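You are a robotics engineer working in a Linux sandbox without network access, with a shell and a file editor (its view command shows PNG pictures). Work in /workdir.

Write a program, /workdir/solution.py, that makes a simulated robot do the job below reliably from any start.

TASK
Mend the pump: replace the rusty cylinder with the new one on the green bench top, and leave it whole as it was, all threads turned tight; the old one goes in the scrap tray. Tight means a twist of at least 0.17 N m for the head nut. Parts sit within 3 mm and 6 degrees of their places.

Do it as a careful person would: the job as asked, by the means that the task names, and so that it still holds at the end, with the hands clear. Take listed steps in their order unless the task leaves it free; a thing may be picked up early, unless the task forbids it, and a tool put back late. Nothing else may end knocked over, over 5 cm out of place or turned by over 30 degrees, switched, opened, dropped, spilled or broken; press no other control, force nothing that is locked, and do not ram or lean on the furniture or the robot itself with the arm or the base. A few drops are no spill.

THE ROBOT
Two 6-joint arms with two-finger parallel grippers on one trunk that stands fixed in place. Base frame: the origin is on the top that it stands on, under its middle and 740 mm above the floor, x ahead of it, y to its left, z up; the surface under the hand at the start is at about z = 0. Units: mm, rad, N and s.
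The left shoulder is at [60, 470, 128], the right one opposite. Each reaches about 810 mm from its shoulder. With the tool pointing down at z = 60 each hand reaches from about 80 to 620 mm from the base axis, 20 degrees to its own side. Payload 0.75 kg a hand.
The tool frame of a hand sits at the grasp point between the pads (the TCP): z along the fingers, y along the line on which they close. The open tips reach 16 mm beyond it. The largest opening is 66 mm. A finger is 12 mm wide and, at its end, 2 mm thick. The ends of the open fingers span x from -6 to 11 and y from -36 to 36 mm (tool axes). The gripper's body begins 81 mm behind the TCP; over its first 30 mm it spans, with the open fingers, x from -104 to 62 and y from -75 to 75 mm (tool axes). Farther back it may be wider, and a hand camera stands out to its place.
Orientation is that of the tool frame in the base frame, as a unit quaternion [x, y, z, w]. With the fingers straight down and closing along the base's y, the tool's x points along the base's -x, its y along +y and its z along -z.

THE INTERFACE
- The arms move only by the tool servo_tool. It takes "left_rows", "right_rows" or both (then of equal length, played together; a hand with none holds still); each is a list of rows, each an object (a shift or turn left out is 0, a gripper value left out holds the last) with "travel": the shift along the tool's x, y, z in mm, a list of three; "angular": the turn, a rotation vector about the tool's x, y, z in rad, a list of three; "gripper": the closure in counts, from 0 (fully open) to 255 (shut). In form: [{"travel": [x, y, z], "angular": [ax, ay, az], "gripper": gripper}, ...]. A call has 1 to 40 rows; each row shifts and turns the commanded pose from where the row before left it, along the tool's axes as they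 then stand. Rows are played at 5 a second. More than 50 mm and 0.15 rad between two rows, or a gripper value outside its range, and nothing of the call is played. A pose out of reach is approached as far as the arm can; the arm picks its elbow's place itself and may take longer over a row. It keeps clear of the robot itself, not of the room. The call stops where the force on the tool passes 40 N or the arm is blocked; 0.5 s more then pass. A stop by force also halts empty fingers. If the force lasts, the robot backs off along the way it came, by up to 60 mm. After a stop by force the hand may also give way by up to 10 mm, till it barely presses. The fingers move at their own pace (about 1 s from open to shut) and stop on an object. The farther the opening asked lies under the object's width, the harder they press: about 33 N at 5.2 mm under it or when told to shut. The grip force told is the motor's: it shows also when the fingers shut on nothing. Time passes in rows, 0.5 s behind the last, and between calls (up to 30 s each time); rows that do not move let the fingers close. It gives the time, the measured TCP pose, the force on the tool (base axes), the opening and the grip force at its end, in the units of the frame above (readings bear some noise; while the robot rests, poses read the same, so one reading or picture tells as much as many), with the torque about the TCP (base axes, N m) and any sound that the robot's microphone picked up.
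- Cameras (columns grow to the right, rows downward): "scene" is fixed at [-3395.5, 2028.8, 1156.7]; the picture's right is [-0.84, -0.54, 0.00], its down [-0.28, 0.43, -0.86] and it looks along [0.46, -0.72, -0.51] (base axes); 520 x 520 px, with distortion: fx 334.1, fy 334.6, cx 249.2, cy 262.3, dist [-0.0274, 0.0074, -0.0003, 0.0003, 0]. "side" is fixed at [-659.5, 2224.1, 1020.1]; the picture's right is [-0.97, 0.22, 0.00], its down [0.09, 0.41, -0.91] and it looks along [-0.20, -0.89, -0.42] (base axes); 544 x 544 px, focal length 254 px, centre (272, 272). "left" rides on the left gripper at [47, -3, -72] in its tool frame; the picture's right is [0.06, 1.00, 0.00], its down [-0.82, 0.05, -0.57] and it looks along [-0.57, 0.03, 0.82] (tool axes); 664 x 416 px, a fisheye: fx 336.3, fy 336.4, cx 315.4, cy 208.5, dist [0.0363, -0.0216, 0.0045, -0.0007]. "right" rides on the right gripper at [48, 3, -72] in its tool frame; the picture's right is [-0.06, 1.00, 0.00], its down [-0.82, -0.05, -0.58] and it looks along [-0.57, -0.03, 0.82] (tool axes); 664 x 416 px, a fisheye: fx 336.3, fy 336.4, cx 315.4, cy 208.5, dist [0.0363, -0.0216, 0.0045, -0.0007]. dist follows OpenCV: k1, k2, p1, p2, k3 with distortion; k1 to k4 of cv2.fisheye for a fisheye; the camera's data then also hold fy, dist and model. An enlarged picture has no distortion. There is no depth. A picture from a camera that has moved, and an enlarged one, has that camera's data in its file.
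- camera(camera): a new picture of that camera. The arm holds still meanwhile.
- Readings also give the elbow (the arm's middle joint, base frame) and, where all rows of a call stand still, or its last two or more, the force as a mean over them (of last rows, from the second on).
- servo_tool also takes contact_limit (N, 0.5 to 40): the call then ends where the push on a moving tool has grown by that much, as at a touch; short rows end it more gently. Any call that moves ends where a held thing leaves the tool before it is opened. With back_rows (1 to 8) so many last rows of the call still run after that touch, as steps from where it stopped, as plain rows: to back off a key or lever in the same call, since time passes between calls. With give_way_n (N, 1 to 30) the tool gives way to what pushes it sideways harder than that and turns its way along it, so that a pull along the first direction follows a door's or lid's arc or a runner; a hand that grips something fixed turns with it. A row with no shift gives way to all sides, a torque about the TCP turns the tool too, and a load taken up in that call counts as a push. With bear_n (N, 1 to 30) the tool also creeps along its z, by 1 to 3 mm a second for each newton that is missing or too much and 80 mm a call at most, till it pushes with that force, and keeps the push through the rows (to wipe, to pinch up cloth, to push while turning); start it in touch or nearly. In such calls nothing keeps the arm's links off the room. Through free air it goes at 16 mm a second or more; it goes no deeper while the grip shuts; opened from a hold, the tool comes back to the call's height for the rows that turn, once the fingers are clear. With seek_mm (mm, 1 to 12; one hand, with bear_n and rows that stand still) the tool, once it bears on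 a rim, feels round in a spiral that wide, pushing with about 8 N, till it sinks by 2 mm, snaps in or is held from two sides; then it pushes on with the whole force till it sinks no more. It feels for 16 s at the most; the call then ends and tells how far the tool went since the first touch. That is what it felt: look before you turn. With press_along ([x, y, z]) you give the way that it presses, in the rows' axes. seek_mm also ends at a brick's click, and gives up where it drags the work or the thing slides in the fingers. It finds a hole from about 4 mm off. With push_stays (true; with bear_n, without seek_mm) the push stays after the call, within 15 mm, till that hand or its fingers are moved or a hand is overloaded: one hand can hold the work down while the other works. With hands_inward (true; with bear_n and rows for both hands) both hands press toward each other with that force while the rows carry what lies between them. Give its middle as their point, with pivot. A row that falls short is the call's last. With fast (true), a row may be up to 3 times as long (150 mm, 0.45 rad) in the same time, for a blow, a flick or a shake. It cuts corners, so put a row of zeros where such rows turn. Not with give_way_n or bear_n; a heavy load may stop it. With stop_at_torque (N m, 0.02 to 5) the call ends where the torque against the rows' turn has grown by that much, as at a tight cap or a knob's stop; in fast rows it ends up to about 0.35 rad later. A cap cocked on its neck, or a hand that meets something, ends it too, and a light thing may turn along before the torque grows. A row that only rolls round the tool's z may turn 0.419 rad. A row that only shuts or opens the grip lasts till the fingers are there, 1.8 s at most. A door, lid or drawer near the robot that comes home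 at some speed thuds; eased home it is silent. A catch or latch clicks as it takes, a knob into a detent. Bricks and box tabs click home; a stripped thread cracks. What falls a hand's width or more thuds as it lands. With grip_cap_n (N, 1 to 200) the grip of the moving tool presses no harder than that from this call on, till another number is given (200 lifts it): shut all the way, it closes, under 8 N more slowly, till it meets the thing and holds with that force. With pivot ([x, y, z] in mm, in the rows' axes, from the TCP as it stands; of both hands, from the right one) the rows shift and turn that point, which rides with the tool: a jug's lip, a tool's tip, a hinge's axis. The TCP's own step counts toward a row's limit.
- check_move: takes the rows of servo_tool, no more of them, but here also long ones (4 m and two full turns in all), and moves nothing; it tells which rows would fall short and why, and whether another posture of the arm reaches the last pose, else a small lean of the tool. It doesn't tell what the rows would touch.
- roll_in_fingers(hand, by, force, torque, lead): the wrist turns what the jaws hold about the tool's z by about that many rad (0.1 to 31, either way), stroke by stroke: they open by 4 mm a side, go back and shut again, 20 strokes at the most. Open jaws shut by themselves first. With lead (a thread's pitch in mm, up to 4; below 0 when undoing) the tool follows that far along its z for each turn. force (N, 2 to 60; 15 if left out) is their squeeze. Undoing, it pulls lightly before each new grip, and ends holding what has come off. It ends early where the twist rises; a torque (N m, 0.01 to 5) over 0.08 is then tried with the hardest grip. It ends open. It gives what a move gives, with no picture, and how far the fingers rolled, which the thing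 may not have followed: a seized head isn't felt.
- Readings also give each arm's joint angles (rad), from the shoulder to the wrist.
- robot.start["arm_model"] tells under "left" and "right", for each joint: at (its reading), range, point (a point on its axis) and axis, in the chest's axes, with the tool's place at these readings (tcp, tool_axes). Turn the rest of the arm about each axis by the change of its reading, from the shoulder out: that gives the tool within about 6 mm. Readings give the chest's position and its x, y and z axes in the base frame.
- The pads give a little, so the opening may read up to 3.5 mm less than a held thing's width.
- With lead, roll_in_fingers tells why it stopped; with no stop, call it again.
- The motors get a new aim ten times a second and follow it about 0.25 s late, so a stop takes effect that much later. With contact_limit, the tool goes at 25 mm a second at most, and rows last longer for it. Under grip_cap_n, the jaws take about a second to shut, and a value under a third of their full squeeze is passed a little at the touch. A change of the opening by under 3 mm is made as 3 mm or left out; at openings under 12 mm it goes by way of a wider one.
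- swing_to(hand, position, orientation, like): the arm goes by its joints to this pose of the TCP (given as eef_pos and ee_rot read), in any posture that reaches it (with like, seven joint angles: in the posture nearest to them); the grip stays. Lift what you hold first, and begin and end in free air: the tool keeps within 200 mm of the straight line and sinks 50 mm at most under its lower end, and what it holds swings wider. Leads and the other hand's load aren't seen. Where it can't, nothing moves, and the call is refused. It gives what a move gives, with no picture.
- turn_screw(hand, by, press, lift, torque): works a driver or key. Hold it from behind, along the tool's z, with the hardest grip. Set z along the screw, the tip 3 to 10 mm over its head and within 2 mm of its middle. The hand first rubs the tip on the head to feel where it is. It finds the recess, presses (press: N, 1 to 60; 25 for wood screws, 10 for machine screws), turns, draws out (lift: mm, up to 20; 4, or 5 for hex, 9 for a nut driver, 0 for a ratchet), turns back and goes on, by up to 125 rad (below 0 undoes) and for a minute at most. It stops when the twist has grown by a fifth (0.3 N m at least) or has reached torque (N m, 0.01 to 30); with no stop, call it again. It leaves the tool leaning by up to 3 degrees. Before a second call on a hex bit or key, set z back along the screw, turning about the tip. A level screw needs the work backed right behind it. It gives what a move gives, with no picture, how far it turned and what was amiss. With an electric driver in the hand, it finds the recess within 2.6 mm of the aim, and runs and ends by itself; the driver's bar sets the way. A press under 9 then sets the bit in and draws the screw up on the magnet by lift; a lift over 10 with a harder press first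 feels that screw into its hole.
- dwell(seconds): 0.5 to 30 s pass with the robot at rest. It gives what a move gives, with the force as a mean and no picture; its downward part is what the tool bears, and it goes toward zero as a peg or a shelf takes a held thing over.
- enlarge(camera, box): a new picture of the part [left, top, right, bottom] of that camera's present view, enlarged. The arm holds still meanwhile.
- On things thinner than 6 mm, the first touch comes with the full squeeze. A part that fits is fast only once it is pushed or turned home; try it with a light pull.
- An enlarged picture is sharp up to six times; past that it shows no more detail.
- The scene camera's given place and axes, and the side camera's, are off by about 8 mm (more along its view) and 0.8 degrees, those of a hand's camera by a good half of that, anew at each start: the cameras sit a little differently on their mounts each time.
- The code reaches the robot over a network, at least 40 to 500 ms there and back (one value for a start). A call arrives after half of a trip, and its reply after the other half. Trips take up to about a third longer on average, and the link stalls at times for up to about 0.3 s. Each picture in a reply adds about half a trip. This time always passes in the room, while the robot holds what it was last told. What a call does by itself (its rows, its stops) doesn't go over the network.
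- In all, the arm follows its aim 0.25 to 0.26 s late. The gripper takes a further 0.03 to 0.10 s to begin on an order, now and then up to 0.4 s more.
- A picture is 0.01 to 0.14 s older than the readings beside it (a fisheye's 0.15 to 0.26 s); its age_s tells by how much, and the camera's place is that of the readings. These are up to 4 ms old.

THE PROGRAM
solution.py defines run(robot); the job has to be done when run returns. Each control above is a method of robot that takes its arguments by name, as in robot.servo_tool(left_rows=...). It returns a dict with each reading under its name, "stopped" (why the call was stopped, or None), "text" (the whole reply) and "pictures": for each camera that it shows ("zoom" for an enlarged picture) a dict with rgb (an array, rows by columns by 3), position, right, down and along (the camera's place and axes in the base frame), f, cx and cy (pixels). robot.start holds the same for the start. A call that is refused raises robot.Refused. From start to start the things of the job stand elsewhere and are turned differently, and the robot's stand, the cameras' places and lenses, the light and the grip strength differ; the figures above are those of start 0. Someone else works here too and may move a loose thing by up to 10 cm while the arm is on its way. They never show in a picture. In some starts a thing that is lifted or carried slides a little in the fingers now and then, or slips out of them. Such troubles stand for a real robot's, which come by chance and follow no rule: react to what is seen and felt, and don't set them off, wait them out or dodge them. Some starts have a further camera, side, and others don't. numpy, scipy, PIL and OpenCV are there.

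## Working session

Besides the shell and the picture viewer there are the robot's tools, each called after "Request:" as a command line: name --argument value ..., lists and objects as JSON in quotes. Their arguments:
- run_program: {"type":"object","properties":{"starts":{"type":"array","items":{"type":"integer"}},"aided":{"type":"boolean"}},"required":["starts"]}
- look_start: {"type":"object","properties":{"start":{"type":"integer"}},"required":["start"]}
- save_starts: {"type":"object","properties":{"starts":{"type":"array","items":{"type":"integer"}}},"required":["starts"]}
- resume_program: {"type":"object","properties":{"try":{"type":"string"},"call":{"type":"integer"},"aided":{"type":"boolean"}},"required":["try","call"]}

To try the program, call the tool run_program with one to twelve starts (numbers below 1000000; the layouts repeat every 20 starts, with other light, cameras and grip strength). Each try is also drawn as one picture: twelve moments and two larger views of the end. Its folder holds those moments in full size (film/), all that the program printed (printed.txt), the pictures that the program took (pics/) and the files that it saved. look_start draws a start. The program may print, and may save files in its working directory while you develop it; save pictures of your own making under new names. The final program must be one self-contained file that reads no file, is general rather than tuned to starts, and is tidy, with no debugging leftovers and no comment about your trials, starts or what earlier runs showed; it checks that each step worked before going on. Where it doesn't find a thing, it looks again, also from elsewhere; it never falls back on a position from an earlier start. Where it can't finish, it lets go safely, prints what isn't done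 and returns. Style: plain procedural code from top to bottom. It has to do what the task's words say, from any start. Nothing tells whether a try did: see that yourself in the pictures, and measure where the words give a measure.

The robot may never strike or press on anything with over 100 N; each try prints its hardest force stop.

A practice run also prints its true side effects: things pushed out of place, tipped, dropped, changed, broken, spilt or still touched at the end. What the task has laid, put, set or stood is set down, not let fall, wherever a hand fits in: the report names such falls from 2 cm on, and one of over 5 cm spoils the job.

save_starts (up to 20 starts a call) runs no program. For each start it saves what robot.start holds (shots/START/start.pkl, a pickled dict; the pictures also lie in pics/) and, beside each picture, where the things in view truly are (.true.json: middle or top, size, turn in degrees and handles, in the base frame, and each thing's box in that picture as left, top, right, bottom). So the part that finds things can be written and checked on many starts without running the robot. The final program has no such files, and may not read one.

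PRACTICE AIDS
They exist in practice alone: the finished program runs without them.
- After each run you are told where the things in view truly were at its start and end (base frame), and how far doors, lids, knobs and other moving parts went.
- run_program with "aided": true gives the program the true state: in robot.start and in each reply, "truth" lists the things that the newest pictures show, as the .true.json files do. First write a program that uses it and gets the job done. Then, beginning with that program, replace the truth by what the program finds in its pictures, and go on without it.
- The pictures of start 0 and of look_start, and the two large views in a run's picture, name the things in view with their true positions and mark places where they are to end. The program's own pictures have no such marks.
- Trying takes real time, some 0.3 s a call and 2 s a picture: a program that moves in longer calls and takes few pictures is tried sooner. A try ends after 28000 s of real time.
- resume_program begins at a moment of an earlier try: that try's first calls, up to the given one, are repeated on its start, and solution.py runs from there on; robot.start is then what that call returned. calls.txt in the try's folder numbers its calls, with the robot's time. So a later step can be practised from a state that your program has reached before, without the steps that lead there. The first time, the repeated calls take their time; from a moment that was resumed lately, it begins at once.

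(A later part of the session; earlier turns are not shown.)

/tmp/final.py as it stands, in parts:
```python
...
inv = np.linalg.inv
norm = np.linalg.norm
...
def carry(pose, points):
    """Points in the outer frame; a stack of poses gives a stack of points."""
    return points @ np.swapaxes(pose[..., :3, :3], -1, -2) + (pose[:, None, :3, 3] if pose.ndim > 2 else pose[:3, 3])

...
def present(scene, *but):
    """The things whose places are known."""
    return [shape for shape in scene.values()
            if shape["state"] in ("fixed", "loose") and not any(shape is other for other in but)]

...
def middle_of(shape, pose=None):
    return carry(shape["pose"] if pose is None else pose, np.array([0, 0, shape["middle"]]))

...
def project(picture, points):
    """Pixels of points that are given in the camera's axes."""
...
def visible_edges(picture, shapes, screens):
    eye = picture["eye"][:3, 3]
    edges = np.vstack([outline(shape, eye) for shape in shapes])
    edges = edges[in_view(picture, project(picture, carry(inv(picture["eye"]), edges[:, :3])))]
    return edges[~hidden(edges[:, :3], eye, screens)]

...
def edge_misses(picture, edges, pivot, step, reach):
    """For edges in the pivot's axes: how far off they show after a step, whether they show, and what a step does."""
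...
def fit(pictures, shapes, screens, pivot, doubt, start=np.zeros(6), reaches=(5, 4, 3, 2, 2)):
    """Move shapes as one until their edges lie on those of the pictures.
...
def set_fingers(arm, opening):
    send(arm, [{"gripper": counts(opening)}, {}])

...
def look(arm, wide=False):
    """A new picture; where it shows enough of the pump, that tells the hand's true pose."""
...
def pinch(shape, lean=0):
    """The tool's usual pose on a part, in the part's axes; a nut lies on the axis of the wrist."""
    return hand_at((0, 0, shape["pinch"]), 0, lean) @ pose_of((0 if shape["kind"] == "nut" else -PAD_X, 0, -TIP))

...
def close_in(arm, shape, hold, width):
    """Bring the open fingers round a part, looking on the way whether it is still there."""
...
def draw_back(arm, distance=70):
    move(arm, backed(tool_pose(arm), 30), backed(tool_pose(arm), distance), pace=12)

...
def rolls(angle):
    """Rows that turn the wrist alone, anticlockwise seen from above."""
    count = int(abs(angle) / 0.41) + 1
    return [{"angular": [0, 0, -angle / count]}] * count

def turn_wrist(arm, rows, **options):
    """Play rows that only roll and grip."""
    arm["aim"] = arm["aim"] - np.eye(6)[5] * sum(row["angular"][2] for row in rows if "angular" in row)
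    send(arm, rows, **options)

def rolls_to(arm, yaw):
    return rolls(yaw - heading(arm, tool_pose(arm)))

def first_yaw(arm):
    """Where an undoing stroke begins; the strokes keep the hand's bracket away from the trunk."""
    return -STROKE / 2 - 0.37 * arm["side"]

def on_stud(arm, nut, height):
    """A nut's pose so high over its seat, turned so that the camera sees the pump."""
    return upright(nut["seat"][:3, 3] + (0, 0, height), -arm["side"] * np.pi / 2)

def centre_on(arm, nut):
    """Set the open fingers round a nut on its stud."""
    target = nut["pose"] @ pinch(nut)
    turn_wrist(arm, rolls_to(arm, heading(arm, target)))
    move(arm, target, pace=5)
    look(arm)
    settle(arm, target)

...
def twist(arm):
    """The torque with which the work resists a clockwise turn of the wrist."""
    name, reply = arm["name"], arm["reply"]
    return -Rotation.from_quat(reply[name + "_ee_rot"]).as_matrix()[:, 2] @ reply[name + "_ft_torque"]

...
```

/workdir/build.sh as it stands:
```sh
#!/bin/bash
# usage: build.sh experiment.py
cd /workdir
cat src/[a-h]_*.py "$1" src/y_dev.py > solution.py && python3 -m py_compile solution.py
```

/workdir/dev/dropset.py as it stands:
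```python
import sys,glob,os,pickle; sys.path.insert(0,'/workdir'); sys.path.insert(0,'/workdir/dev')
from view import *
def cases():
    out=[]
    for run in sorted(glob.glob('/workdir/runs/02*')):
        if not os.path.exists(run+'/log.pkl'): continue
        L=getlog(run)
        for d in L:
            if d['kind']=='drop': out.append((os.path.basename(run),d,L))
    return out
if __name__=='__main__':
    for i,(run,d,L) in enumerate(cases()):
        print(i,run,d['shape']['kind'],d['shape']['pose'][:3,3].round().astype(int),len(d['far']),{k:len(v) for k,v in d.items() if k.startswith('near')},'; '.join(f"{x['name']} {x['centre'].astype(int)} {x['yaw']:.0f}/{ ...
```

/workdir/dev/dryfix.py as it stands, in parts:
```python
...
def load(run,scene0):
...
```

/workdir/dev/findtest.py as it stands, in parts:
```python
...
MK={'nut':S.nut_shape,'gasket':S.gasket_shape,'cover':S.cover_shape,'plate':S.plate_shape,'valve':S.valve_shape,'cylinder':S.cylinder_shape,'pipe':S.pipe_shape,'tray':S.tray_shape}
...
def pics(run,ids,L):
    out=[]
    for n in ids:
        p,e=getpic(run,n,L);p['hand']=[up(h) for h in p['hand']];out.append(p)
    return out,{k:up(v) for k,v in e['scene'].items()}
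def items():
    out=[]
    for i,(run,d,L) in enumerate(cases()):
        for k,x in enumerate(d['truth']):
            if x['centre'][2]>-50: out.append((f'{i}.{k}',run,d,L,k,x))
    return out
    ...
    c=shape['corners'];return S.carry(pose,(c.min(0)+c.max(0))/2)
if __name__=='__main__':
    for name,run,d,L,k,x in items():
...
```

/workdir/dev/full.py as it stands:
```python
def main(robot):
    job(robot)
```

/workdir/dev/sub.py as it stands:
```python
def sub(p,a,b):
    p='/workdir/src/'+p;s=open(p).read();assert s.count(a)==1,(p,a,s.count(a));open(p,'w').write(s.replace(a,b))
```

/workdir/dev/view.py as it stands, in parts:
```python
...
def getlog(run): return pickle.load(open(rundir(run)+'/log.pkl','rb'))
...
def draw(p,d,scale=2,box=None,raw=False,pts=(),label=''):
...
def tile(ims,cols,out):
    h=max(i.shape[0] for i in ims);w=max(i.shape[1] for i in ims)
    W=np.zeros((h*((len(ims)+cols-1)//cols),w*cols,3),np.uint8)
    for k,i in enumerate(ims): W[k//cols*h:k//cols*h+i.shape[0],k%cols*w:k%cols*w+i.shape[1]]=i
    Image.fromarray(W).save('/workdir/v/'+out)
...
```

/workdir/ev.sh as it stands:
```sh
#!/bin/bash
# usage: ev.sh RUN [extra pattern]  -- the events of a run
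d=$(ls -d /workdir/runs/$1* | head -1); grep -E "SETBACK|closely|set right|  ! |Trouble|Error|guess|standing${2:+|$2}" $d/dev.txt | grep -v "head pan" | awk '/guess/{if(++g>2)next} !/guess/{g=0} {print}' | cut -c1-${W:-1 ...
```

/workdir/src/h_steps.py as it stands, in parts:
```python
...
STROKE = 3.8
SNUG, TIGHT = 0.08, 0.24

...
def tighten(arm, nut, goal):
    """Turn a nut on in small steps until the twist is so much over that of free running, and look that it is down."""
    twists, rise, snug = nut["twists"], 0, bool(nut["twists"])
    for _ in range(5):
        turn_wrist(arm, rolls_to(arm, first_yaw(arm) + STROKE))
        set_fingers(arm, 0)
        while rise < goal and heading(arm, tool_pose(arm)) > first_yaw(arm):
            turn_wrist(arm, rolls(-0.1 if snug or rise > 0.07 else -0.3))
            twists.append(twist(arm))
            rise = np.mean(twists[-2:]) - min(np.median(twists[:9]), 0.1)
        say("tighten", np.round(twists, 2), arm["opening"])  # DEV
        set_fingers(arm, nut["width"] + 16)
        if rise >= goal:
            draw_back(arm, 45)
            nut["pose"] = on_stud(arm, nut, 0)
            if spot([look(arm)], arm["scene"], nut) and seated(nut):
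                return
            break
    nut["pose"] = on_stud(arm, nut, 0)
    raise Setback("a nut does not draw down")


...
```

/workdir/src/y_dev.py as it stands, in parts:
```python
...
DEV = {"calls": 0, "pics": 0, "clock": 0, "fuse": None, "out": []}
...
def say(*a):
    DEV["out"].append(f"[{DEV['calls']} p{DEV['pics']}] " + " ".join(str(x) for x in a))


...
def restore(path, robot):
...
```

```bash
cd /workdir && for d in runs/01[5-9]* runs/02[3-9]* runs/03*; do [ -f $d/dev.txt ] && python3 - $d <<'F'
import sys,re
d=sys.argv[1];t=open(d+'/dev.txt').read()
L=[[float(x) for x in m.split()] for m in re.findall(r'tighten \[([^\]]*)\]',t)]
keep=[l for i,l in enumerate(L) if not any(m[:len(l)]==l and len(m)>len(l) for m in L[i+1:])]
for l in keep: print(d[5:],' '.join(f'{round(x*100):d}' for x in l))
F
done | cut -c1-170
```

```text
025_start42 1 4 3 5 3 6 3 8 3 8 12 9 0 9 8 16 14 16 15 20 21 22 24 26 20 5 26 29
025_start42 4 5 5 2 4 3 5 3 6 3 3 3 6 1 4 5 12 9 12 19 19 50
025_start43 8 5 6 4 4 5 2 3 6 8 13 10 12 10 19 15 22 20 17 21 24 31 30
025_start43 5 4 3 1 4 1 3 4 5 7 0 0 5 3 5 6 9 20 15 9 41 51
026_start44 4 5 2 2 7 5 9 7 6 9 7 4 7 5 13 8 15 14 16 18 18 19 25 31 29
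026_start44 7 3 3 5 -1 0 1 6 3 6 5 2 1 6 6 9 8 13 10 26 18 7 35 52
032_start46 10 2 5 8 5 4 6 9 8 11 6 10 11 16 8 15 18 16 19 21 20 25 28 30 36
032_start46 1 3 3 2 2 7 -2 2 8 4 4 3 4 7 5 3 5 2 7 7 12 10 51
033_start50 10 10 11 11 12 14 18 16 17 18 14 17 25 20 22 22 19 16 20 32 51
033_start50 -1 4 3 5 2 2 2 5 6 4 0 0 1 3 5 9 8 6 9 11 7 11 26 18 18 36 48
034_start109 4 4 9 7 5 11 13 14 14 18 15 15 20 16 18 15 13 19 24 22 23 25 27 31 36
034_start109 3 4 6 3 7 6 0 6 4 6 5 0 -3 6 1 5 8 9 12 25 60
```

```bash
cd /workdir && grep CHECKPOINT runs/034_start109/dev.txt; cat > dev/nutcurve.py <<'F'
def main(robot):
    arms = DEV["arms"] = restore("/workdir/runs/034_start109/ck_fit_nuts.pkl", robot)
    arm = arms[0]
    for end in (1, -1):
        nut = arm["scene"]["nut", 1, end]
        nut["pose"] = on_stud(arm, nut, 0)
        close_in(arm, nut, pinch(nut), nut["width"])
        turn_wrist(arm, rolls_to(arm, first_yaw(arm) + 1.0))
        def sweep(name, step, n):
            out = []
            for _ in range(n):
                turn_wrist(arm, rolls(step))
                out.append(f"{arm['joints'][5]:.2f}:{twist(arm) * 100:.0f}")
            say(end, name, *out)
        sweep("free cw", -0.1, 4)
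        sweep("free ccw", 0.1, 4)
        set_fingers(arm, 0)
        if end == 1:
            sweep("cw", -0.06, 14)
        sweep("ccw", 0.12, 26)
        sweep("cw", -0.12, 26)
        set_fingers(arm, 40)
        draw_back(arm, 45)
F
./build.sh dev/nutcurve.py
```

```text
[36 p16] CHECKPOINT take_stock
[59 p21] CHECKPOINT park_pipe
[174 p43] CHECKPOINT strip_head
[196 p49] CHECKPOINT scrap_cylinder
[233 p58] CHECKPOINT fit_cylinder
[289 p72] CHECKPOINT build_head
[493 p97] CHECKPOINT fit_nuts
[531 p108] CHECKPOINT fit_pipe
```

Request:
resume_program --try "034_start109" --call 493 --aided true

```text
start 109: the program ran to its end; ended at 1127 s after 117 calls; force stops 0; side effects: pump nut0 is still touched; picture: runs/035_start109/film.png
truly, at the start (base frame, mm): cylinder middle [30.0, -242.0, 25.0], turned 57.0 degrees; head gasket middle [175.0, 125.0, 160.0], turned -90.0 degrees; head cover middle [175.0, 125.0, 176.0], turned -90.0 degrees; cylinder middle [175.0, -65.0, 125.0], turned -90.0 degrees; valve plate middle [175.0, -65.0, 154.0], turned -90.0 degrees; head gasket middle [175.0, -65.0, 160.0], turned -90.0 degrees; head cover middle [175.0, -65.0, 175.0], turned -90.0 degrees; copper pipe middle [175.0, 30.0, 203.0], turned -90.0 degrees; head nut middle [136.0, 125.0, 194.0], turned -90.0 degrees; head nut middle [214.0, 125.0, 194.0], turned -90.0 degrees; head nut middle [136.0, -65.0, 194.0], turned -90.0 degrees; head nut middle [214.0, -65.0, 194.0], turned -90.0 degrees; rusty cylinder middle [175.0, 125.0, 125.0], turned -90.0 degrees; pump scrap top [291.0, 281.0, 4.0], turned -70.0 degrees; scrap tray middle [291.0, 281.0, 13.0], turned -70.0 degrees; leaflet middle [377.0, -193.0, 133.0], turned -88.0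 degrees
truly, at the end (base frame, mm): cylinder middle [175.0, 126.0, 125.0], turned 46.0 degrees; head gasket middle [176.0, 124.0, 160.0], turned -90.0 degrees; head cover middle [175.0, 124.0, 175.0], turned -90.0 degrees; cylinder middle [175.0, -65.0, 125.0], turned -90.0 degrees; valve plate middle [175.0, -65.0, 154.0], turned -90.0 degrees; head gasket middle [175.0, -65.0, 160.0], turned -90.0 degrees; head cover middle [175.0, -65.0, 175.0], turned -90.0 degrees; copper pipe middle [175.0, -65.0, 189.0], turned -180.0 degrees; head nut middle [136.0, 125.0, 194.0], turned -54.0 degrees; head nut middle [214.0, 125.0, 194.0], turned 57.0 degrees; head nut middle [136.0, -65.0, 194.0], turned -90.0 degrees; head nut middle [214.0, -65.0, 194.0], turned -90.0 degrees; rusty cylinder middle [292.0, 281.0, 29.0], turned -75.0 degrees; pump scrap top [292.0, 281.0, 4.0], turned -70.0 degrees; scrap tray middle [292.0, 281.0, 13.0], turned -70.0 degrees; leaflet middle [377.0, -193.0, 133.0], turned -88.0 degrees
EXC Setback('stopped in row 1 (left hand): the held thing left the tool; the commanded pose is now the m
```

```bash
cd /workdir; grep -v "locate" runs/035_start109/dev.txt | cut -c1-330 | head -40; tail -5 runs/035_start109/calls.txt | cut -c1-220
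```

```text
[2 p1]    spot left 0.91 51 nut [-0.1  0.5  1.4] [-0. -0. -0.] at [ 38.9  95.5 185.4]
[4 p2]    spot left 0.96 54 nut [ 0.3 -0.3 -0.6] [ 0. -0.  0.] at [ 39.1  95.3 184.8]
[7 p2] close in nut [ 0.3 -0.2  0.3] [-0.1  0.2  0.1]
[12 p2] 1 free cw -0.18:4 -0.28:4 -0.38:1 -0.48:-1
[16 p2] 1 free ccw -0.39:-2 -0.29:-1 -0.19:2 -0.10:2
[31 p2] 1 cw -0.13:17 -0.19:3 -0.25:12 -0.31:22 -0.36:37 -0.41:33 -0.47:44 -0.53:50 -0.59:42 -0.65:46 -0.72:34 -0.80:11 -0.85:22 -0.91:27
[57 p2] 1 ccw -0.83:-36 -0.71:-24 -0.59:-26 -0.47:-23 -0.35:-23 -0.22:-21 -0.10:-20 0.02:-12 0.14:-11 0.25:-15 0.38:-8 0.50:-8 0.62:-11 0.74:-9 0.86:-7 0.99:-9 1.10:-9 1.22:-8 1.34:-13 1.46:-13 1.58:-12 1.70:-15 1.82:-11 1.94:-12 2.06:-13 2.18:-12
[83 p2] 1 cw 2.08:-2 1.97:3 1.84:9 1.72:5 1.61:13 1.48:12 1.37:10 1.25:9 1.13:18 1.01:17 0.89:14 0.77:18 0.65:18 0.53:13 0.41:15 0.29:19 0.17:18 0.05:17 -0.07:17 -0.19:21 -0.31:22 -0.43:27 -0.54:27 -0.66:26 -0.78:31 -0.90:31
[87 p3]    spot left 0.82 46 nut [-0.1  0.4  1.1] [-0. -0. -0.] at [-39.1  95.4 185.1]
[89 p4]    spot left 0.88 49 nut [-0.2  0.2  0.7] [ 0.  0. -0.] at [-39.3  95.7 185.8]
[94 p4] close in nut [ 0.2 -0.   0.6] [-0.1 -0.1  0.2]
[99 p4] -1 free cw 0.02:-1 -0.07:3 -0.18:-0 -0.27:3
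[103 p4] -1 free ccw -0.19:-0 -0.09:-2 0.01:-2 0.11:-3
[117 p4]   ! servo_tool stopped in row 1 (left hand): the held thing left the tool; the commanded pose is now the measured one []
[117 p4] Traceback (most recent call last):
  File "solution.py", line 2197, in run
    main(Spy(robot))
    ~~~~^^^^^^^^^^^^
  File "solution.py", line 2065, in main
    sweep("ccw", 0.12, 26)
    ~~~~~^^^^^^^^^^^^^^^^^
  File "solution.py", line 2057, in sweep
    turn_wrist(arm, rolls(step))
    ~~~~~~~~~~^^^^^^^^^^^^^^^^^^
  File "solution.py", line 1618, in turn_wrist
    send(arm, rows, **options)
    ~~~~^^^^^^^^^^^^^^^^^^^^^^
  File "solution.py", line 673, in send
    raise Setback(stop) if arm["stops"] < 5 else Trouble(f"the {arm['name']} arm is stopped again and again")
<run_path>.Setback: stopped in row 1 (left hand): the held thing left the tool; the commanded pose is now the measured one

606 1122.7 s servo_tool
607 1123.7 s servo_tool
608 1124.6 s servo_tool
609 1125.5 s servo_tool
610 1126.6 s servo_tool
```

```bash
cd /workdir && python3 - <<'F'
import sys; sys.path.insert(0,'dev')
from view import *
from scipy.spatial.transform import Rotation as R
L=getlog('035_start109')
for d in L:
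    if d['kind']=='call' and d['name']=='servo_tool' and (103<=d['call']<=117 or 30<=d['call']<=45):
        r=d['reply'];print(d['call'],r['left_eef_pos'],r['left_joint angles'][-1],round(-R.from_quat(r['left_ee_rot']).as_matrix()[:,2]@r['left_ft_torque'],2),r['left_grip_width'],r['left_finger_force'],r['left_ft_force'])
F
grep -l "left the tool" runs/*/dev.txt | while read f; do grep -H "left the tool" $f | grep -v "DEV DROP" | cut -c1-110; done | tail -24
```

```text
30 [214.6, 125.0, 206.0] -0.852 0.22 23.0 32.8 [-0.2, 5.7, -0.4]
31 [215.5, 125.3, 206.1] -0.908 0.27 22.7 33.3 [0.8, 2.6, 6.0]
32 [215.5, 126.1, 206.0] -0.834 -0.36 22.4 32.8 [0.5, 8.3, 3.6]
33 [214.8, 126.2, 206.0] -0.707 -0.24 22.4 33.8 [-0.5, 10.7, 0.4]
34 [214.2, 126.6, 206.0] -0.593 -0.26 22.4 33.0 [-0.8, 7.9, 6.3]
35 [213.5, 126.8, 206.2] -0.468 -0.23 22.4 33.5 [-2.1, 10.6, 3.9]
36 [212.8, 126.7, 206.2] -0.347 -0.23 22.4 32.9 [-4.0, 11.8, -0.3]
37 [212.3, 126.7, 206.1] -0.222 -0.21 22.4 33.4 [-2.6, 8.2, 3.1]
38 [211.4, 126.5, 206.0] -0.099 -0.2 22.4 32.6 [-5.5, 11.4, 0.1]
39 [210.9, 126.6, 206.3] 0.017 -0.12 22.4 32.4 [-3.2, 10.3, 2.6]
40 [210.4, 126.1, 206.1] 0.138 -0.11 22.4 32.7 [-2.5, 5.0, 5.2]
41 [209.9, 125.8, 206.1] 0.253 -0.15 22.4 32.9 [-4.1, 5.3, 3.4]
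42 [209.2, 125.6, 206.2] 0.382 -0.08 22.4 33.3 [-3.3, 7.8, -0.2]
43 [208.7, 125.1, 206.2] 0.503 -0.08 22.4 33.2 [-2.7, 4.6, 0.8]
44 [208.4, 124.3, 206.2] 0.625 -0.11 22.4 32.6 [-5.8, 5.9, 0.1]
45 [208.0, 123.8, 206.3] 0.74 -0.09 22.4 32.9 [-3.3, 3.3, 2.3]
103 [132.8, 120.2, 208.5] 0.112 -0.03 36.2 0.0 [0.4, -3.1, 1.2]
104 [134.2, 120.8, 208.7] 0.115 0.01 24.0 33.3 [1.5, -1.8, 1.0]
105 [134.1, 121.0, 208.7] 0.218 -0.19 23.8 32.9 [0.5, 1.5, -0.2]
106 [133.5, 121.7, 208.4] 0.342 -0.16 23.2 32.6 [-0.2, 1.8, 0.1]
107 [133.6, 121.7, 208.4] 0.456 -0.37 23.0 32.7 [1.0, -0.9, 0.8]
108 [133.5, 121.7, 208.4] 0.559 -0.49 23.2 32.5 [0.7, 2.3, 1.4]
109 [132.7, 122.0, 208.6] 0.684 -0.42 23.8 33.3 [-1.6, 3.8, 2.6]
110 [131.2, 122.6, 208.7] 0.817 -0.26 23.2 33.4 [-2.0, 6.8, 0.8]
111 [129.6, 122.8, 208.5] 0.934 -0.29 22.7 33.2 [-2.7, 4.4, 5.2]
112 [128.7, 122.7, 208.4] 1.044 -0.38 22.7 32.9 [-3.7, 5.2, 4.0]
113 [126.8, 122.6, 208.3] 1.18 -0.12 21.6 33.0 [-5.3, 2.2, 3.2]
114 [125.1, 121.6, 208.6] 1.311 0.01 20.0 33.1 [-7.5, 1.3, 1.9]
115 [123.7, 120.7, 208.5] 1.428 -0.17 18.9 32.5 [-7.0, 3.0, -0.6]
116 [122.6, 119.6, 208.3] 1.539 -0.15 18.4 32.8 [-8.3, 0.0, 0.1]
117 [116.1, 116.5, 209.3] 1.587 -0.0 0.0 24.0 [0.5, -1.1, 0.4]
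runs/022_start75/dev.txt:[188 p43]   ! servo_tool stopped in row 11 (left hand): the held thing left the tool;
runs/023_start65/dev.txt:[122 p29]   ! servo_tool stopped in row 6 (left hand): the held thing left the tool; 
runs/024_start41/dev.txt:[489 p118]   ! servo_tool stopped in row 31 (left hand): the held thing left the tool
runs/024_start41/dev.txt:[735 p188]   ! servo_tool stopped in row 25 (left hand): the held thing left the tool
runs/026_start44/dev.txt:[181 p43]   ! servo_tool stopped in row 20 (left hand): the held thing left the tool;
runs/033_start50/dev.txt:[470 p117]   ! servo_tool stopped in row 7 (left hand): the held thing left the tool;
runs/033_start88/dev.txt:[810 p216]   ! servo_tool stopped in row 5 (left hand): the held thing left the tool;
runs/033_start88/dev.txt:[849 p226]   ! servo_tool stopped in row 14 (left hand): the held thing left the tool
runs/033_start89/dev.txt:[295 p74]   ! servo_tool stopped in row 10 (left hand): the held thing left the tool;
runs/035_start109/dev.txt:[117 p4]   ! servo_tool stopped in row 1 (left hand): the held thing left the tool; 
runs/035_start109/dev.txt:<run_path>.Setback: stopped in row 1 (left hand): the held thing left the tool; the 
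```

```bash
cd /workdir && cat > dev/nutcurve.py <<'F'
def main(robot):
    arms = DEV["arms"] = restore("/workdir/runs/034_start109/ck_fit_nuts.pkl", robot)
    arm = arms[0]
    nut = arm["scene"]["nut", 1, 1]
    nut["pose"] = on_stud(arm, nut, 0)
    close_in(arm, nut, pinch(nut), nut["width"])
    nut["pose"] = on_stud(arm, nut, 0)
    centre_on(arm, nut)
    turn_wrist(arm, rolls_to(arm, first_yaw(arm)))
    def sweep(name, step, n):
        out = []
        for _ in range(n):
            turn_wrist(arm, rolls(step))
            out.append(f"{arm['joints'][5]:.2f}:{twist(arm) * 100:.0f}/{norm(arm['reply']['left_ft_force'][:2]):.0f}")
        say(name, *out)
    sweep("free ccw", 0.06, 6)
    set_fingers(arm, 0)
    sweep("ccw", 0.05, 14)
    sweep("ccw", 0.15, 18)
    set_fingers(arm, 40)
    draw_back(arm, 45)
    look(arm)
F
./build.sh dev/nutcurve.py
```

```text
(no output)
```

Request:
resume_program --try "034_start109" --call 493 --aided true

```text
start 109: the program ran to its end; ended at 1067 s after 57 calls; force stops 0; side effects: none; picture: runs/036_start109/film.png
truly, at the start (base frame, mm): cylinder middle [30.0, -242.0, 25.0], turned 57.0 degrees; head gasket middle [175.0, 125.0, 160.0], turned -90.0 degrees; head cover middle [175.0, 125.0, 176.0], turned -90.0 degrees; cylinder middle [175.0, -65.0, 125.0], turned -90.0 degrees; valve plate middle [175.0, -65.0, 154.0], turned -90.0 degrees; head gasket middle [175.0, -65.0, 160.0], turned -90.0 degrees; head cover middle [175.0, -65.0, 175.0], turned -90.0 degrees; copper pipe middle [175.0, 30.0, 203.0], turned -90.0 degrees; head nut middle [136.0, 125.0, 194.0], turned -90.0 degrees; head nut middle [214.0, 125.0, 194.0], turned -90.0 degrees; head nut middle [136.0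, -65.0, 194.0], turned -90.0 degrees; head nut middle [214.0, -65.0, 194.0], turned -90.0 degrees; rusty cylinder middle [175.0, 125.0, 125.0], turned -90.0 degrees; pump scrap top [291.0, 281.0, 4.0], turned -70.0 degrees; scrap tray middle [291.0, 281.0, 13.0], turned -70.0 degrees; leaflet middle [377.0, -193.0, 133.0], turned -88.0 degrees
truly, at the end (base frame, mm): cylinder middle [175.0, 126.0, 125.0], turned 46.0 degrees; head gasket middle [176.0, 124.0, 160.0], turned -90.0 degrees; head cover middle [174.0, 124.0, 176.0], turned -90.0 degrees; cylinder middle [175.0, -65.0, 125.0], turned -90.0 degrees; valve plate middle [175.0, -65.0, 154.0], turned -90.0 degrees; head gasket middle [175.0, -65.0, 160.0], turned -90.0 degrees; head cover middle [175.0, -65.0, 175.0], turned -90.0 degrees; copper pipe middle [175.0, -65.0, 189.0], turned -180.0 degrees; head nut middle [136.0, 125.0, 194.0], turned -56.0 degrees; head nut middle [214.0, 125.0, 194.0], turned -109.0 degrees; head nut middle [136.0, -65.0, 194.0], turned -90.0 degrees; rusty cylinder middle [292.0, 281.0, 29.0], turned -75.0 degrees; pump scrap top [292.0, 281.0, 4.0], turned -70.0 degrees; scrap tray middle [292.0, 281.0, 13.0], turned -70.0 degrees; leaflet middle [377.0, -193.0, 133.0], turned -88.0 degrees
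```

```bash
cd /workdir && grep "ccw" runs/036_start109/dev.txt; grep -h "finger_force" -r runs/*/log.pkl 2>/dev/null | head -0; python3 - <<'F'
import sys,glob; sys.path.insert(0,'dev')
from view import *
out=[]
for f in sorted(glob.glob('runs/0[123]*/log.pkl')):
    try: L=pickle.load(open(f,'rb'))
    except Exception: continue
    v=[d['reply'].get('left_finger_force',0) for d in L if d['kind']=='call' and 20<d['reply'].get('left_grip_width',0)<25]
    v=[x for x in v if x>15]
    if v: out.append((f[5:-8].split('start')[1],round(np.median(v))))
print(sorted(set(out),key=lambda x:x[1]))
F
```

```text
[21 p3] free ccw -1.03:-3/2 -0.97:-4/7 -0.91:-3/1 -0.85:-4/7 -0.79:-1/5 -0.73:-1/4
[36 p3] ccw -0.70:-23/1 -0.64:-25/1 -0.59:-22/2 -0.55:-24/3 -0.50:-18/2 -0.45:-24/1 -0.39:-23/2 -0.34:-19/3 -0.29:-14/3 -0.24:-13/5 -0.19:-16/4 -0.14:-10/3 -0.09:-15/3 -0.04:-13/4
[54 p3] ccw 0.11:-11/1 0.26:-10/2 0.41:-11/2 0.56:-11/3 0.71:-10/1 0.86:-10/3 1.01:-9/2 1.16:-10/2 1.31:-10/3 1.46:-10/1 1.62:-8/1 1.76:-6/2 1.91:-5/3 2.06:-5/7 2.21:-7/6 2.36:-5/2 2.52:-3/2 2.66:-6/1
[('88', 32), ('89', 32), ('65', 32), ('61', 33), ('77', 33), ('41', 33), ('46', 33), ('31', 33), ('25', 33), ('22', 33), ('64', 33), ('109', 33), ('33', 33), ('54', 33), ('50', 33), ('28', 33), ('74', 33), ('45', 33), ('67', 33), ('62', 33), ('55', 33), ('40', 33), ('87', 33), ('30', 33), ('66', 33), ('76', 33), ('58', 33), ('29', 33), ('44', 33), ('43', 33), ('32', 33), ('1', 33), ('75', 33), ('60', 33), ('26', 33), ('42', 33), ('56', 33), ('57', 33), ('24', 33), ('59', 33), ('27', 33)]
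```

```bash
cd /workdir/dev && python3 - <<'F'
from sub import sub
sub('h_steps.py','SNUG, TIGHT = 0.08, 0.24','SNUG, TIGHT = 0.08, 0.27')
sub('h_steps.py','''            turn_wrist(arm, rolls(-0.1 if snug or rise > 0.07 else -0.3))
''','''            turn_wrist(arm, rolls(-0.07 if snug or rise > 0.16 else -0.15 if rise > 0.07 else -0.3))
''')
F
cd .. && ./build.sh dev/full.py
```

```text
(no output)
```

Request:
run_program --starts '[100,101,102,103]' --aided true

```text
start 100: the program ran to its end; ended at 1156 s after 543 calls; force stops 0; side effects: none; picture: runs/037_start100/film.png
truly, at the start (base frame, mm): cylinder middle [357.0, 84.0, 25.0], turned -99.0 degrees; valve plate middle [175.0, 75.0, 154.0], turned -90.0 degrees; head gasket middle [175.0, 75.0, 160.0], turned -90.0 degrees; head cover middle [175.0, 75.0, 176.0], turned -90.0 degrees; cylinder middle [175.0, -115.0, 125.0], turned -90.0 degrees; valve plate middle [175.0, -115.0, 154.0], turned -90.0 degrees; head gasket middle [175.0, -115.0, 160.0], turned -90.0 degrees; head cover middle [175.0, -115.0, 175.0], turned -90.0 degrees; copper pipe middle [175.0, -20.0, 203.0], turned -90.0 degrees; head nut middle [136.0, 75.0, 194.0], turned -90.0 degrees; head nut middle [214.0, 75.0, 194.0], turned -90.0 degrees; head nut middle [214.0, -115.0, 194.0], turned -90.0 degrees; rusty cylinder middle [175.0, 75.0, 125.0], turned -90.0 degrees; pump scrap top [317.0, 217.0, 4.0], turned -122.0 degrees; scrap tray middle [317.0, 217.0, 13.0], turned -122.0 degrees; leaflet middle [387.0, -242.0, 133.0], turned -88.0 degrees
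truly, at the end (base frame, mm): cylinder middle [175.0, 75.0, 125.0], turned -54.0 degrees; valve plate middle [175.0, 75.0, 154.0], turned -90.0 degrees; head gasket middle [175.0, 74.0, 160.0], turned -90.0 degrees; head cover middle [175.0, 74.0, 175.0], turned -90.0 degrees; cylinder middle [175.0, -115.0, 125.0], turned -90.0 degrees; valve plate middle [175.0, -115.0, 154.0], turned -90.0 degrees; head gasket middle [175.0, -115.0, 160.0], turned -90.0 degrees; head cover middle [175.0, -115.0, 175.0], turned -90.0 degrees; copper pipe middle [175.0, -20.0, 203.0], turned -90.0 degrees; head nut middle [136.0, 75.0, 194.0], turned 36.0 degrees; head nut middle [214.0, 75.0, 194.0], turned -6.0 degrees; head nut middle [136.0, -115.0, 194.0], turned -90.0 degrees; head nut middle [214.0, -115.0, 194.0], turned -90.0 degrees; rusty cylinder middle [317.0, 217.0, 29.0], turned -90.0 degrees; pump scrap top [317.0, 217.0, 4.0], turned -122.0 degrees; leaflet middle [387.0, -242.0, 133.0], turned -88.0 degrees
The pump is mended.

start 101: the program ran to its end; ended at 998 s after 519 calls; force stops 0; side effects: none; picture: runs/037_start101/film.png
truly, at the start (base frame, mm): cylinder middle [179.0, -219.0, 25.0], turned 48.0 degrees; valve plate middle [125.0, 125.0, 154.0], turned -90.0 degrees; head gasket middle [125.0, 125.0, 160.0], turned -90.0 degrees; head cover middle [125.0, 125.0, 176.0], turned -90.0 degrees; cylinder middle [125.0, -65.0, 125.0], turned -90.0 degrees; valve plate middle [125.0, -65.0, 154.0], turned -90.0 degrees; head gasket middle [125.0, -65.0, 160.0], turned -90.0 degrees; head cover middle [125.0, -65.0, 175.0], turned -90.0 degrees; copper pipe middle [125.0, 30.0, 203.0], turned -90.0 degrees; head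 nut middle [164.0, 125.0, 194.0], turned -90.0 degrees; rusty cylinder middle [125.0, 125.0, 125.0], turned -90.0 degrees; pump scrap top [213.0, 317.0, 4.0], turned -95.0 degrees; leaflet middle [339.0, -265.0, 133.0], turned -90.0 degrees; scrap tray middle [213.0, 317.0, 13.0], turned -95.0 degrees
truly, at the end (base frame, mm): cylinder middle [124.0, 125.0, 125.0], turned 36.0 degrees; valve plate middle [126.0, 125.0, 154.0], turned -90.0 degrees; head gasket middle [125.0, 125.0, 160.0], turned -90.0 degrees; head cover middle [124.0, 125.0, 175.0], turned -90.0 degrees; cylinder middle [125.0, -65.0, 125.0], turned -90.0 degrees; valve plate middle [125.0, -65.0, 154.0], turned -90.0 degrees; head gasket middle [125.0, -65.0, 160.0], turned -90.0 degrees; head cover middle [125.0, -65.0, 175.0], turned -90.0 degrees; copper pipe middle [125.0, 31.0, 203.0], turned 90.0 degrees; head nut middle [86.0, 125.0, 194.0], turned -1.0 degrees; head nut middle [164.0, 125.0, 194.0], turned -14.0 degrees; head nut middle [86.0, -65.0, 194.0], turned -90.0 degrees; head nut middle [164.0, -65.0, 194.0], turned -90.0 degrees; rusty cylinder middle [213.0, 317.0, 29.0], turned -90.0 degrees; pump scrap top [213.0, 317.0, 4.0], turned -95.0 degrees; leaflet middle [339.0, -265.0, 133.0], turned -90.0 degrees
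The pump is mended.

start 102: the program ran to its end; ended at 1154 s after 550 calls; force stops 0; side effects: none; picture: runs/037_start102/film.png
truly, at the start (base frame, mm): cylinder middle [114.0, -326.0, 25.0], turned -97.0 degrees; valve plate middle [175.0, 25.0, 154.0], turned -90.0 degrees; head gasket middle [175.0, 25.0, 160.0], turned -90.0 degrees; head cover middle [175.0, 25.0, 176.0], turned -90.0 degrees; cylinder middle [175.0, -165.0, 125.0], turned -90.0 degrees; head gasket middle [175.0, -165.0, 160.0], turned -90.0 degrees; head cover middle [175.0, -165.0, 175.0], turned -90.0 degrees; copper pipe middle [175.0, -70.0, 203.0], turned -90.0 degrees; head nut middle [136.0, 25.0, 194.0], turned -90.0 degrees; head nut middle [214.0, 25.0, 194.0], turned -90.0 degrees; head nut middle [136.0, -165.0, 194.0], turned -90.0 degrees; head nut middle [214.0, -165.0, 194.0], turned -90.0 degrees; rusty cylinder middle [175.0, 25.0, 125.0], turned -90.0 degrees; pump scrap top [139.0, 223.0, 4.0], turned -111.0 degrees; leaflet middle [369.0, -326.0, 133.0], turned -96.0 degrees; chip shield middle [200.0, 640.0, 29.0], turned 0.0 degrees
truly, at the end (base frame, mm): cylinder middle [175.0, 24.0, 125.0], turned 68.0 degrees; valve plate middle [175.0, 25.0, 154.0], turned -90.0 degrees; head gasket middle [175.0, 25.0, 160.0], turned -90.0 degrees; head cover middle [175.0, 25.0, 175.0], turned -90.0 degrees; cylinder middle [175.0, -165.0, 125.0], turned -90.0 degrees; valve plate middle [175.0, -165.0, 154.0], turned -90.0 degrees; head gasket middle [175.0, -165.0, 160.0], turned -90.0 degrees; head cover middle [175.0, -165.0, 175.0], turned -90.0 degrees; copper pipe middle [175.0, -69.0, 203.0], turned -90.0 degrees; head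 nut middle [136.0, 25.0, 194.0], turned -45.0 degrees; head nut middle [214.0, 25.0, 194.0], turned 69.0 degrees; head nut middle [136.0, -165.0, 194.0], turned -90.0 degrees; head nut middle [214.0, -165.0, 194.0], turned -90.0 degrees; rusty cylinder middle [139.0, 223.0, 29.0], turned -90.0 degrees; pump scrap top [139.0, 223.0, 4.0], turned -111.0 degrees; leaflet middle [369.0, -326.0, 133.0], turned -96.0 degrees
Setback: a pose is out of reach.
The pump is mended.

start 103: the program ran to its end; ended at 1095 s after 568 calls; force stops 0; side effects: none; picture: runs/037_start103/film.png
truly, at the start (base frame, mm): cylinder middle [187.0, -297.0, 25.0], turned -50.0 degrees; valve plate middle [125.0, 75.0, 154.0], turned -90.0 degrees; head gasket middle [125.0, 75.0, 160.0], turned -90.0 degrees; head cover middle [125.0, 75.0, 176.0], turned -90.0 degrees; cylinder middle [125.0, -115.0, 125.0], turned -90.0 degrees; valve plate middle [125.0, -115.0, 154.0], turned -90.0 degrees; head gasket middle [125.0, -115.0, 160.0], turned -90.0 degrees; head cover middle [125.0, -115.0, 175.0], turned -90.0 degrees; copper pipe middle [125.0, -20.0, 203.0], turned -90.0 degrees; head nut middle [86.0, 75.0, 194.0], turned -90.0 degrees; head nut middle [164.0, 75.0, 194.0], turned -90.0 degrees; head nut middle [86.0, -115.0, 194.0], turned -90.0 degrees; head nut middle [164.0, -115.0, 194.0], turned -90.0 degrees; rusty cylinder middle [125.0, 75.0, 125.0], turned -90.0 degrees; pump scrap top [46.0, 237.0, 4.0], turned -54.0 degrees; leaflet middle [343.0, -218.0, 133.0], turned -91.0 degrees
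truly, at the end (base frame, mm): cylinder middle [126.0, 75.0, 125.0], turned -76.0 degrees; valve plate middle [125.0, 74.0, 154.0], turned -90.0 degrees; head gasket middle [125.0, 74.0, 160.0], turned -90.0 degrees; head cover middle [125.0, 74.0, 175.0], turned -90.0 degrees; cylinder middle [125.0, -115.0, 125.0], turned -90.0 degrees; valve plate middle [125.0, -115.0, 154.0], turned -90.0 degrees; head gasket middle [125.0, -115.0, 160.0], turned -90.0 degrees; head cover middle [125.0, -115.0, 175.0], turned -90.0 degrees; copper pipe middle [124.0, -20.0, 203.0], turned -90.0 degrees; head nut middle [86.0, 75.0, 194.0], turned 44.0 degrees; head nut middle [164.0, 75.0, 194.0], turned 3.0 degrees; head nut middle [86.0, -115.0, 194.0], turned -90.0 degrees; head nut middle [164.0, -115.0, 194.0], turned -90.0 degrees; rusty cylinder middle [46.0, 237.0, 29.0], turned -42.0 degrees; pump scrap top [46.0, 237.0, 4.0], turned -54.0 degrees; leaflet middle [343.0, -218.0, 133.0], turned -91.0 degrees
Setback: the cylinder is not where it was.
The pump is mended.
```

```bash
cd /workdir && cat > tw.sh <<'F'
#!/bin/bash
for d in /workdir/runs/$1*; do python3 - $d <<'P'
import sys,re
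d=sys.argv[1];t=open(d+'/dev.txt').read()
L=[[float(x) for x in m.split()] for m in re.findall(r'tighten \[([^\]]*)\]',t)]
keep=[l for i,l in enumerate(L) if not any(m[:len(l)]==l and len(m)>len(l) for m in L[i+1:])]
st=re.findall(r'standing (\w)\w+ ([\d.]+ \d+)',t)
print(d.split('/')[-1],*[f"[{len(l)}: b{round(100*sorted(l[:9])[len(l[:9])//2])} "+' '.join(f'{round(x*100):d}' for x in l[-5:])+']' for l in keep],len(st),'above',len(re.findall(' above ',t)),'stops',len(re.findall(r'  ! ',t)))
P
done
F
chmod +x tw.sh; ./tw.sh 037; grep -B6 -A8 "SETBACK" runs/037_start102/dev.txt | grep -v truth | cut -c1-260; W=140 ./ev.sh 037_start103; awk '/CHECKPOINT fit_nuts/{f=1} f' runs/037_start101/dev.txt | grep -v truth | head -8 | cut -c1-160
```

```text
037_start100 [25: b4 19 23 30 30 34] [23: b4 20 14 11 31 47] 2 above 6 stops 0
037_start101 [25: b4 21 27 27 33 35] [25: b4 17 6 13 34 32] 2 above 6 stops 0
037_start102 [21: b10 20 23 22 48 44] [24: b3 10 8 12 25 35] 2 above 6 stops 1
037_start103 [26: b4 23 23 29 33 32] [21: b3 13 19 10 25 39] 2 above 6 stops 0
[204 p49]   option right 0.35 2 -45
[205 p49]   option right 0.5 14 -135
[206 p49]   option right 0.6 0 -45
[209 p50]    spot right 0.98 106 cylinder [-0.1 -0.5 -0.3] [-0.  0. -0.] at [ -61.1 -256.2   -0.1]
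[211 p51]    spot right 0.98 106 cylinder [ 0.2 -0.3 -0.1] [-0. -0.  0.] at [ -61.  -256.5   -0.2]
[212 p51]   ! servo_tool  ["right hand out of reach, approached as far as the arm can: row 5 (row 5: the arm would meet the robot's body; short by 3.0 mm and 0.0 rad)"]
[212 p51] SETBACK fit_cylinder a pose is out of reach
[212 p51] CHECKPOINT call212
[216 p51]   option right 0.5 8 -135
[217 p51]   option right 0.6 1 -45
[219 p52]    locate right 0.00 0 [0. 0. 0.] [0. 0. 0.]
[219 p52]    spot right 0.93 97 cylinder [-0.5  1.3  0.9] [ 0.   0.1 -0. ] at [ -61.4 -255.2    0.7]
[221 p53]    locate right 0.00 0 [0. 0. 0.] [0. 0. 0.]
[221 p53]    spot right 0.95 99 cylinder [ 0.6 -0.1 -0.2] [ 0.   0.1 -0. ] at [ -60.8 -255.4    0.4]
[224 p53] close in cylinder [-0.3 -0.   0. ] [ 0.   0.  -0.1]
[36 p16]   standing tray 0.73 673 [-79. 257.  12.] 0
[36 p16]   standing cylinder 0.63 562 [  61. -276.   26.] 0
[205 p51] SETBACK fit_cylinder the cylinder is not where it was
[220 p55]   guess cylinder 4 0.64 0.40 [  13. -226.   26.] 180
[229 p58] closely cylinder 3 0.58 0.34 [  14. -226.   25.] 180
[477 p97] CHECKPOINT fit_nuts
[481 p98]    spot right 0.91 63 pipe [ 2.  -0.1 -0.5] [ 0.  0. -0.] at [  5.1 -95.3 208.4]
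[483 p99]    spot right 0.90 64 pipe [-5.   0.2 -0.6] [ 0. -0. -0.] at [  0.  -95.1 207.9]
[488 p99] close in pipe [-0.3  0.6  1.7] [ 0.2 -0.1 -0.1]
[489 p99] grab pipe 8.6
[492 p100]    grip right 0.87 55 pipe [-0.  -0.1  0.1] [-0.5  0.2  0.4] at [ -0.4 -93.6 257. ] 0.5
[499 p102]    grip left 0.70 179 pipe [ 0.2 -0.2 -2.3] [-1.4 -0.1  0.1] at [ -1.5   1.6 253.3] 1.3
[503 p104]    grip left 0.65 166 pipe [-0.8  0.3  0.8] [ 1.4  0.  -0.3] at [ -1.6   1.3 242.7] 1.3
```

```bash
cd /workdir/dev && export OMP_NUM_THREADS=1 && cat > cylfit.py <<'F'
from findtest import *
def show(run,ids,kind,out):
    L=getlog(run);P,scene=pics(run,ids,L)
    d=[d for d in L if d['kind']=='found' and d['pic']==ids[-1]][0]
    shape={**MK[kind](d['extra'][0]['pose']),'tumbled':True}
    scene={k:v for k,v in scene.items() if v['kind']!=kind or S.norm(v['pose'][:3,3]-shape['pose'][:3,3])>5}
    f=S.fit(P,[shape],S.present(scene),shape['pose'],[3,3,3,.1,.1,.1]);shape['pose']=f['motion']@shape['pose'];print(run,round(f['share'],2),f['count'])
    ims=[]
    for p in P:
        e=S.visible_edges(p,[shape],[*S.present(scene),*p['hand'],shape])
        miss,found,_=S.edge_misses(p,e,np.eye(4),np.zeros(6),2);ok=found&(np.abs(miss)<.8)
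        c=S.project(p,S.carry(S.inv(p['eye']),S.middle_of(shape))).astype(int)
        ims.append(draw(p,None,3.3,(max(c[0]-65,0),max(c[1]-65,0),c[0]+65,c[1]+65),pts=[(e[ok,:3],(0,255,0)),(e[~ok,:3],(255,0,0))]))
    return ims
if __name__=='__main__':
    tile(show('037_start103',[56,57,58],'cylinder','')+show('033_start88',[157,158,159],'cylinder',''),3,'a.png')
F
python3 cylfit.py
```

```text
037_start103 0.55 261
033_start88 0.59 283
```

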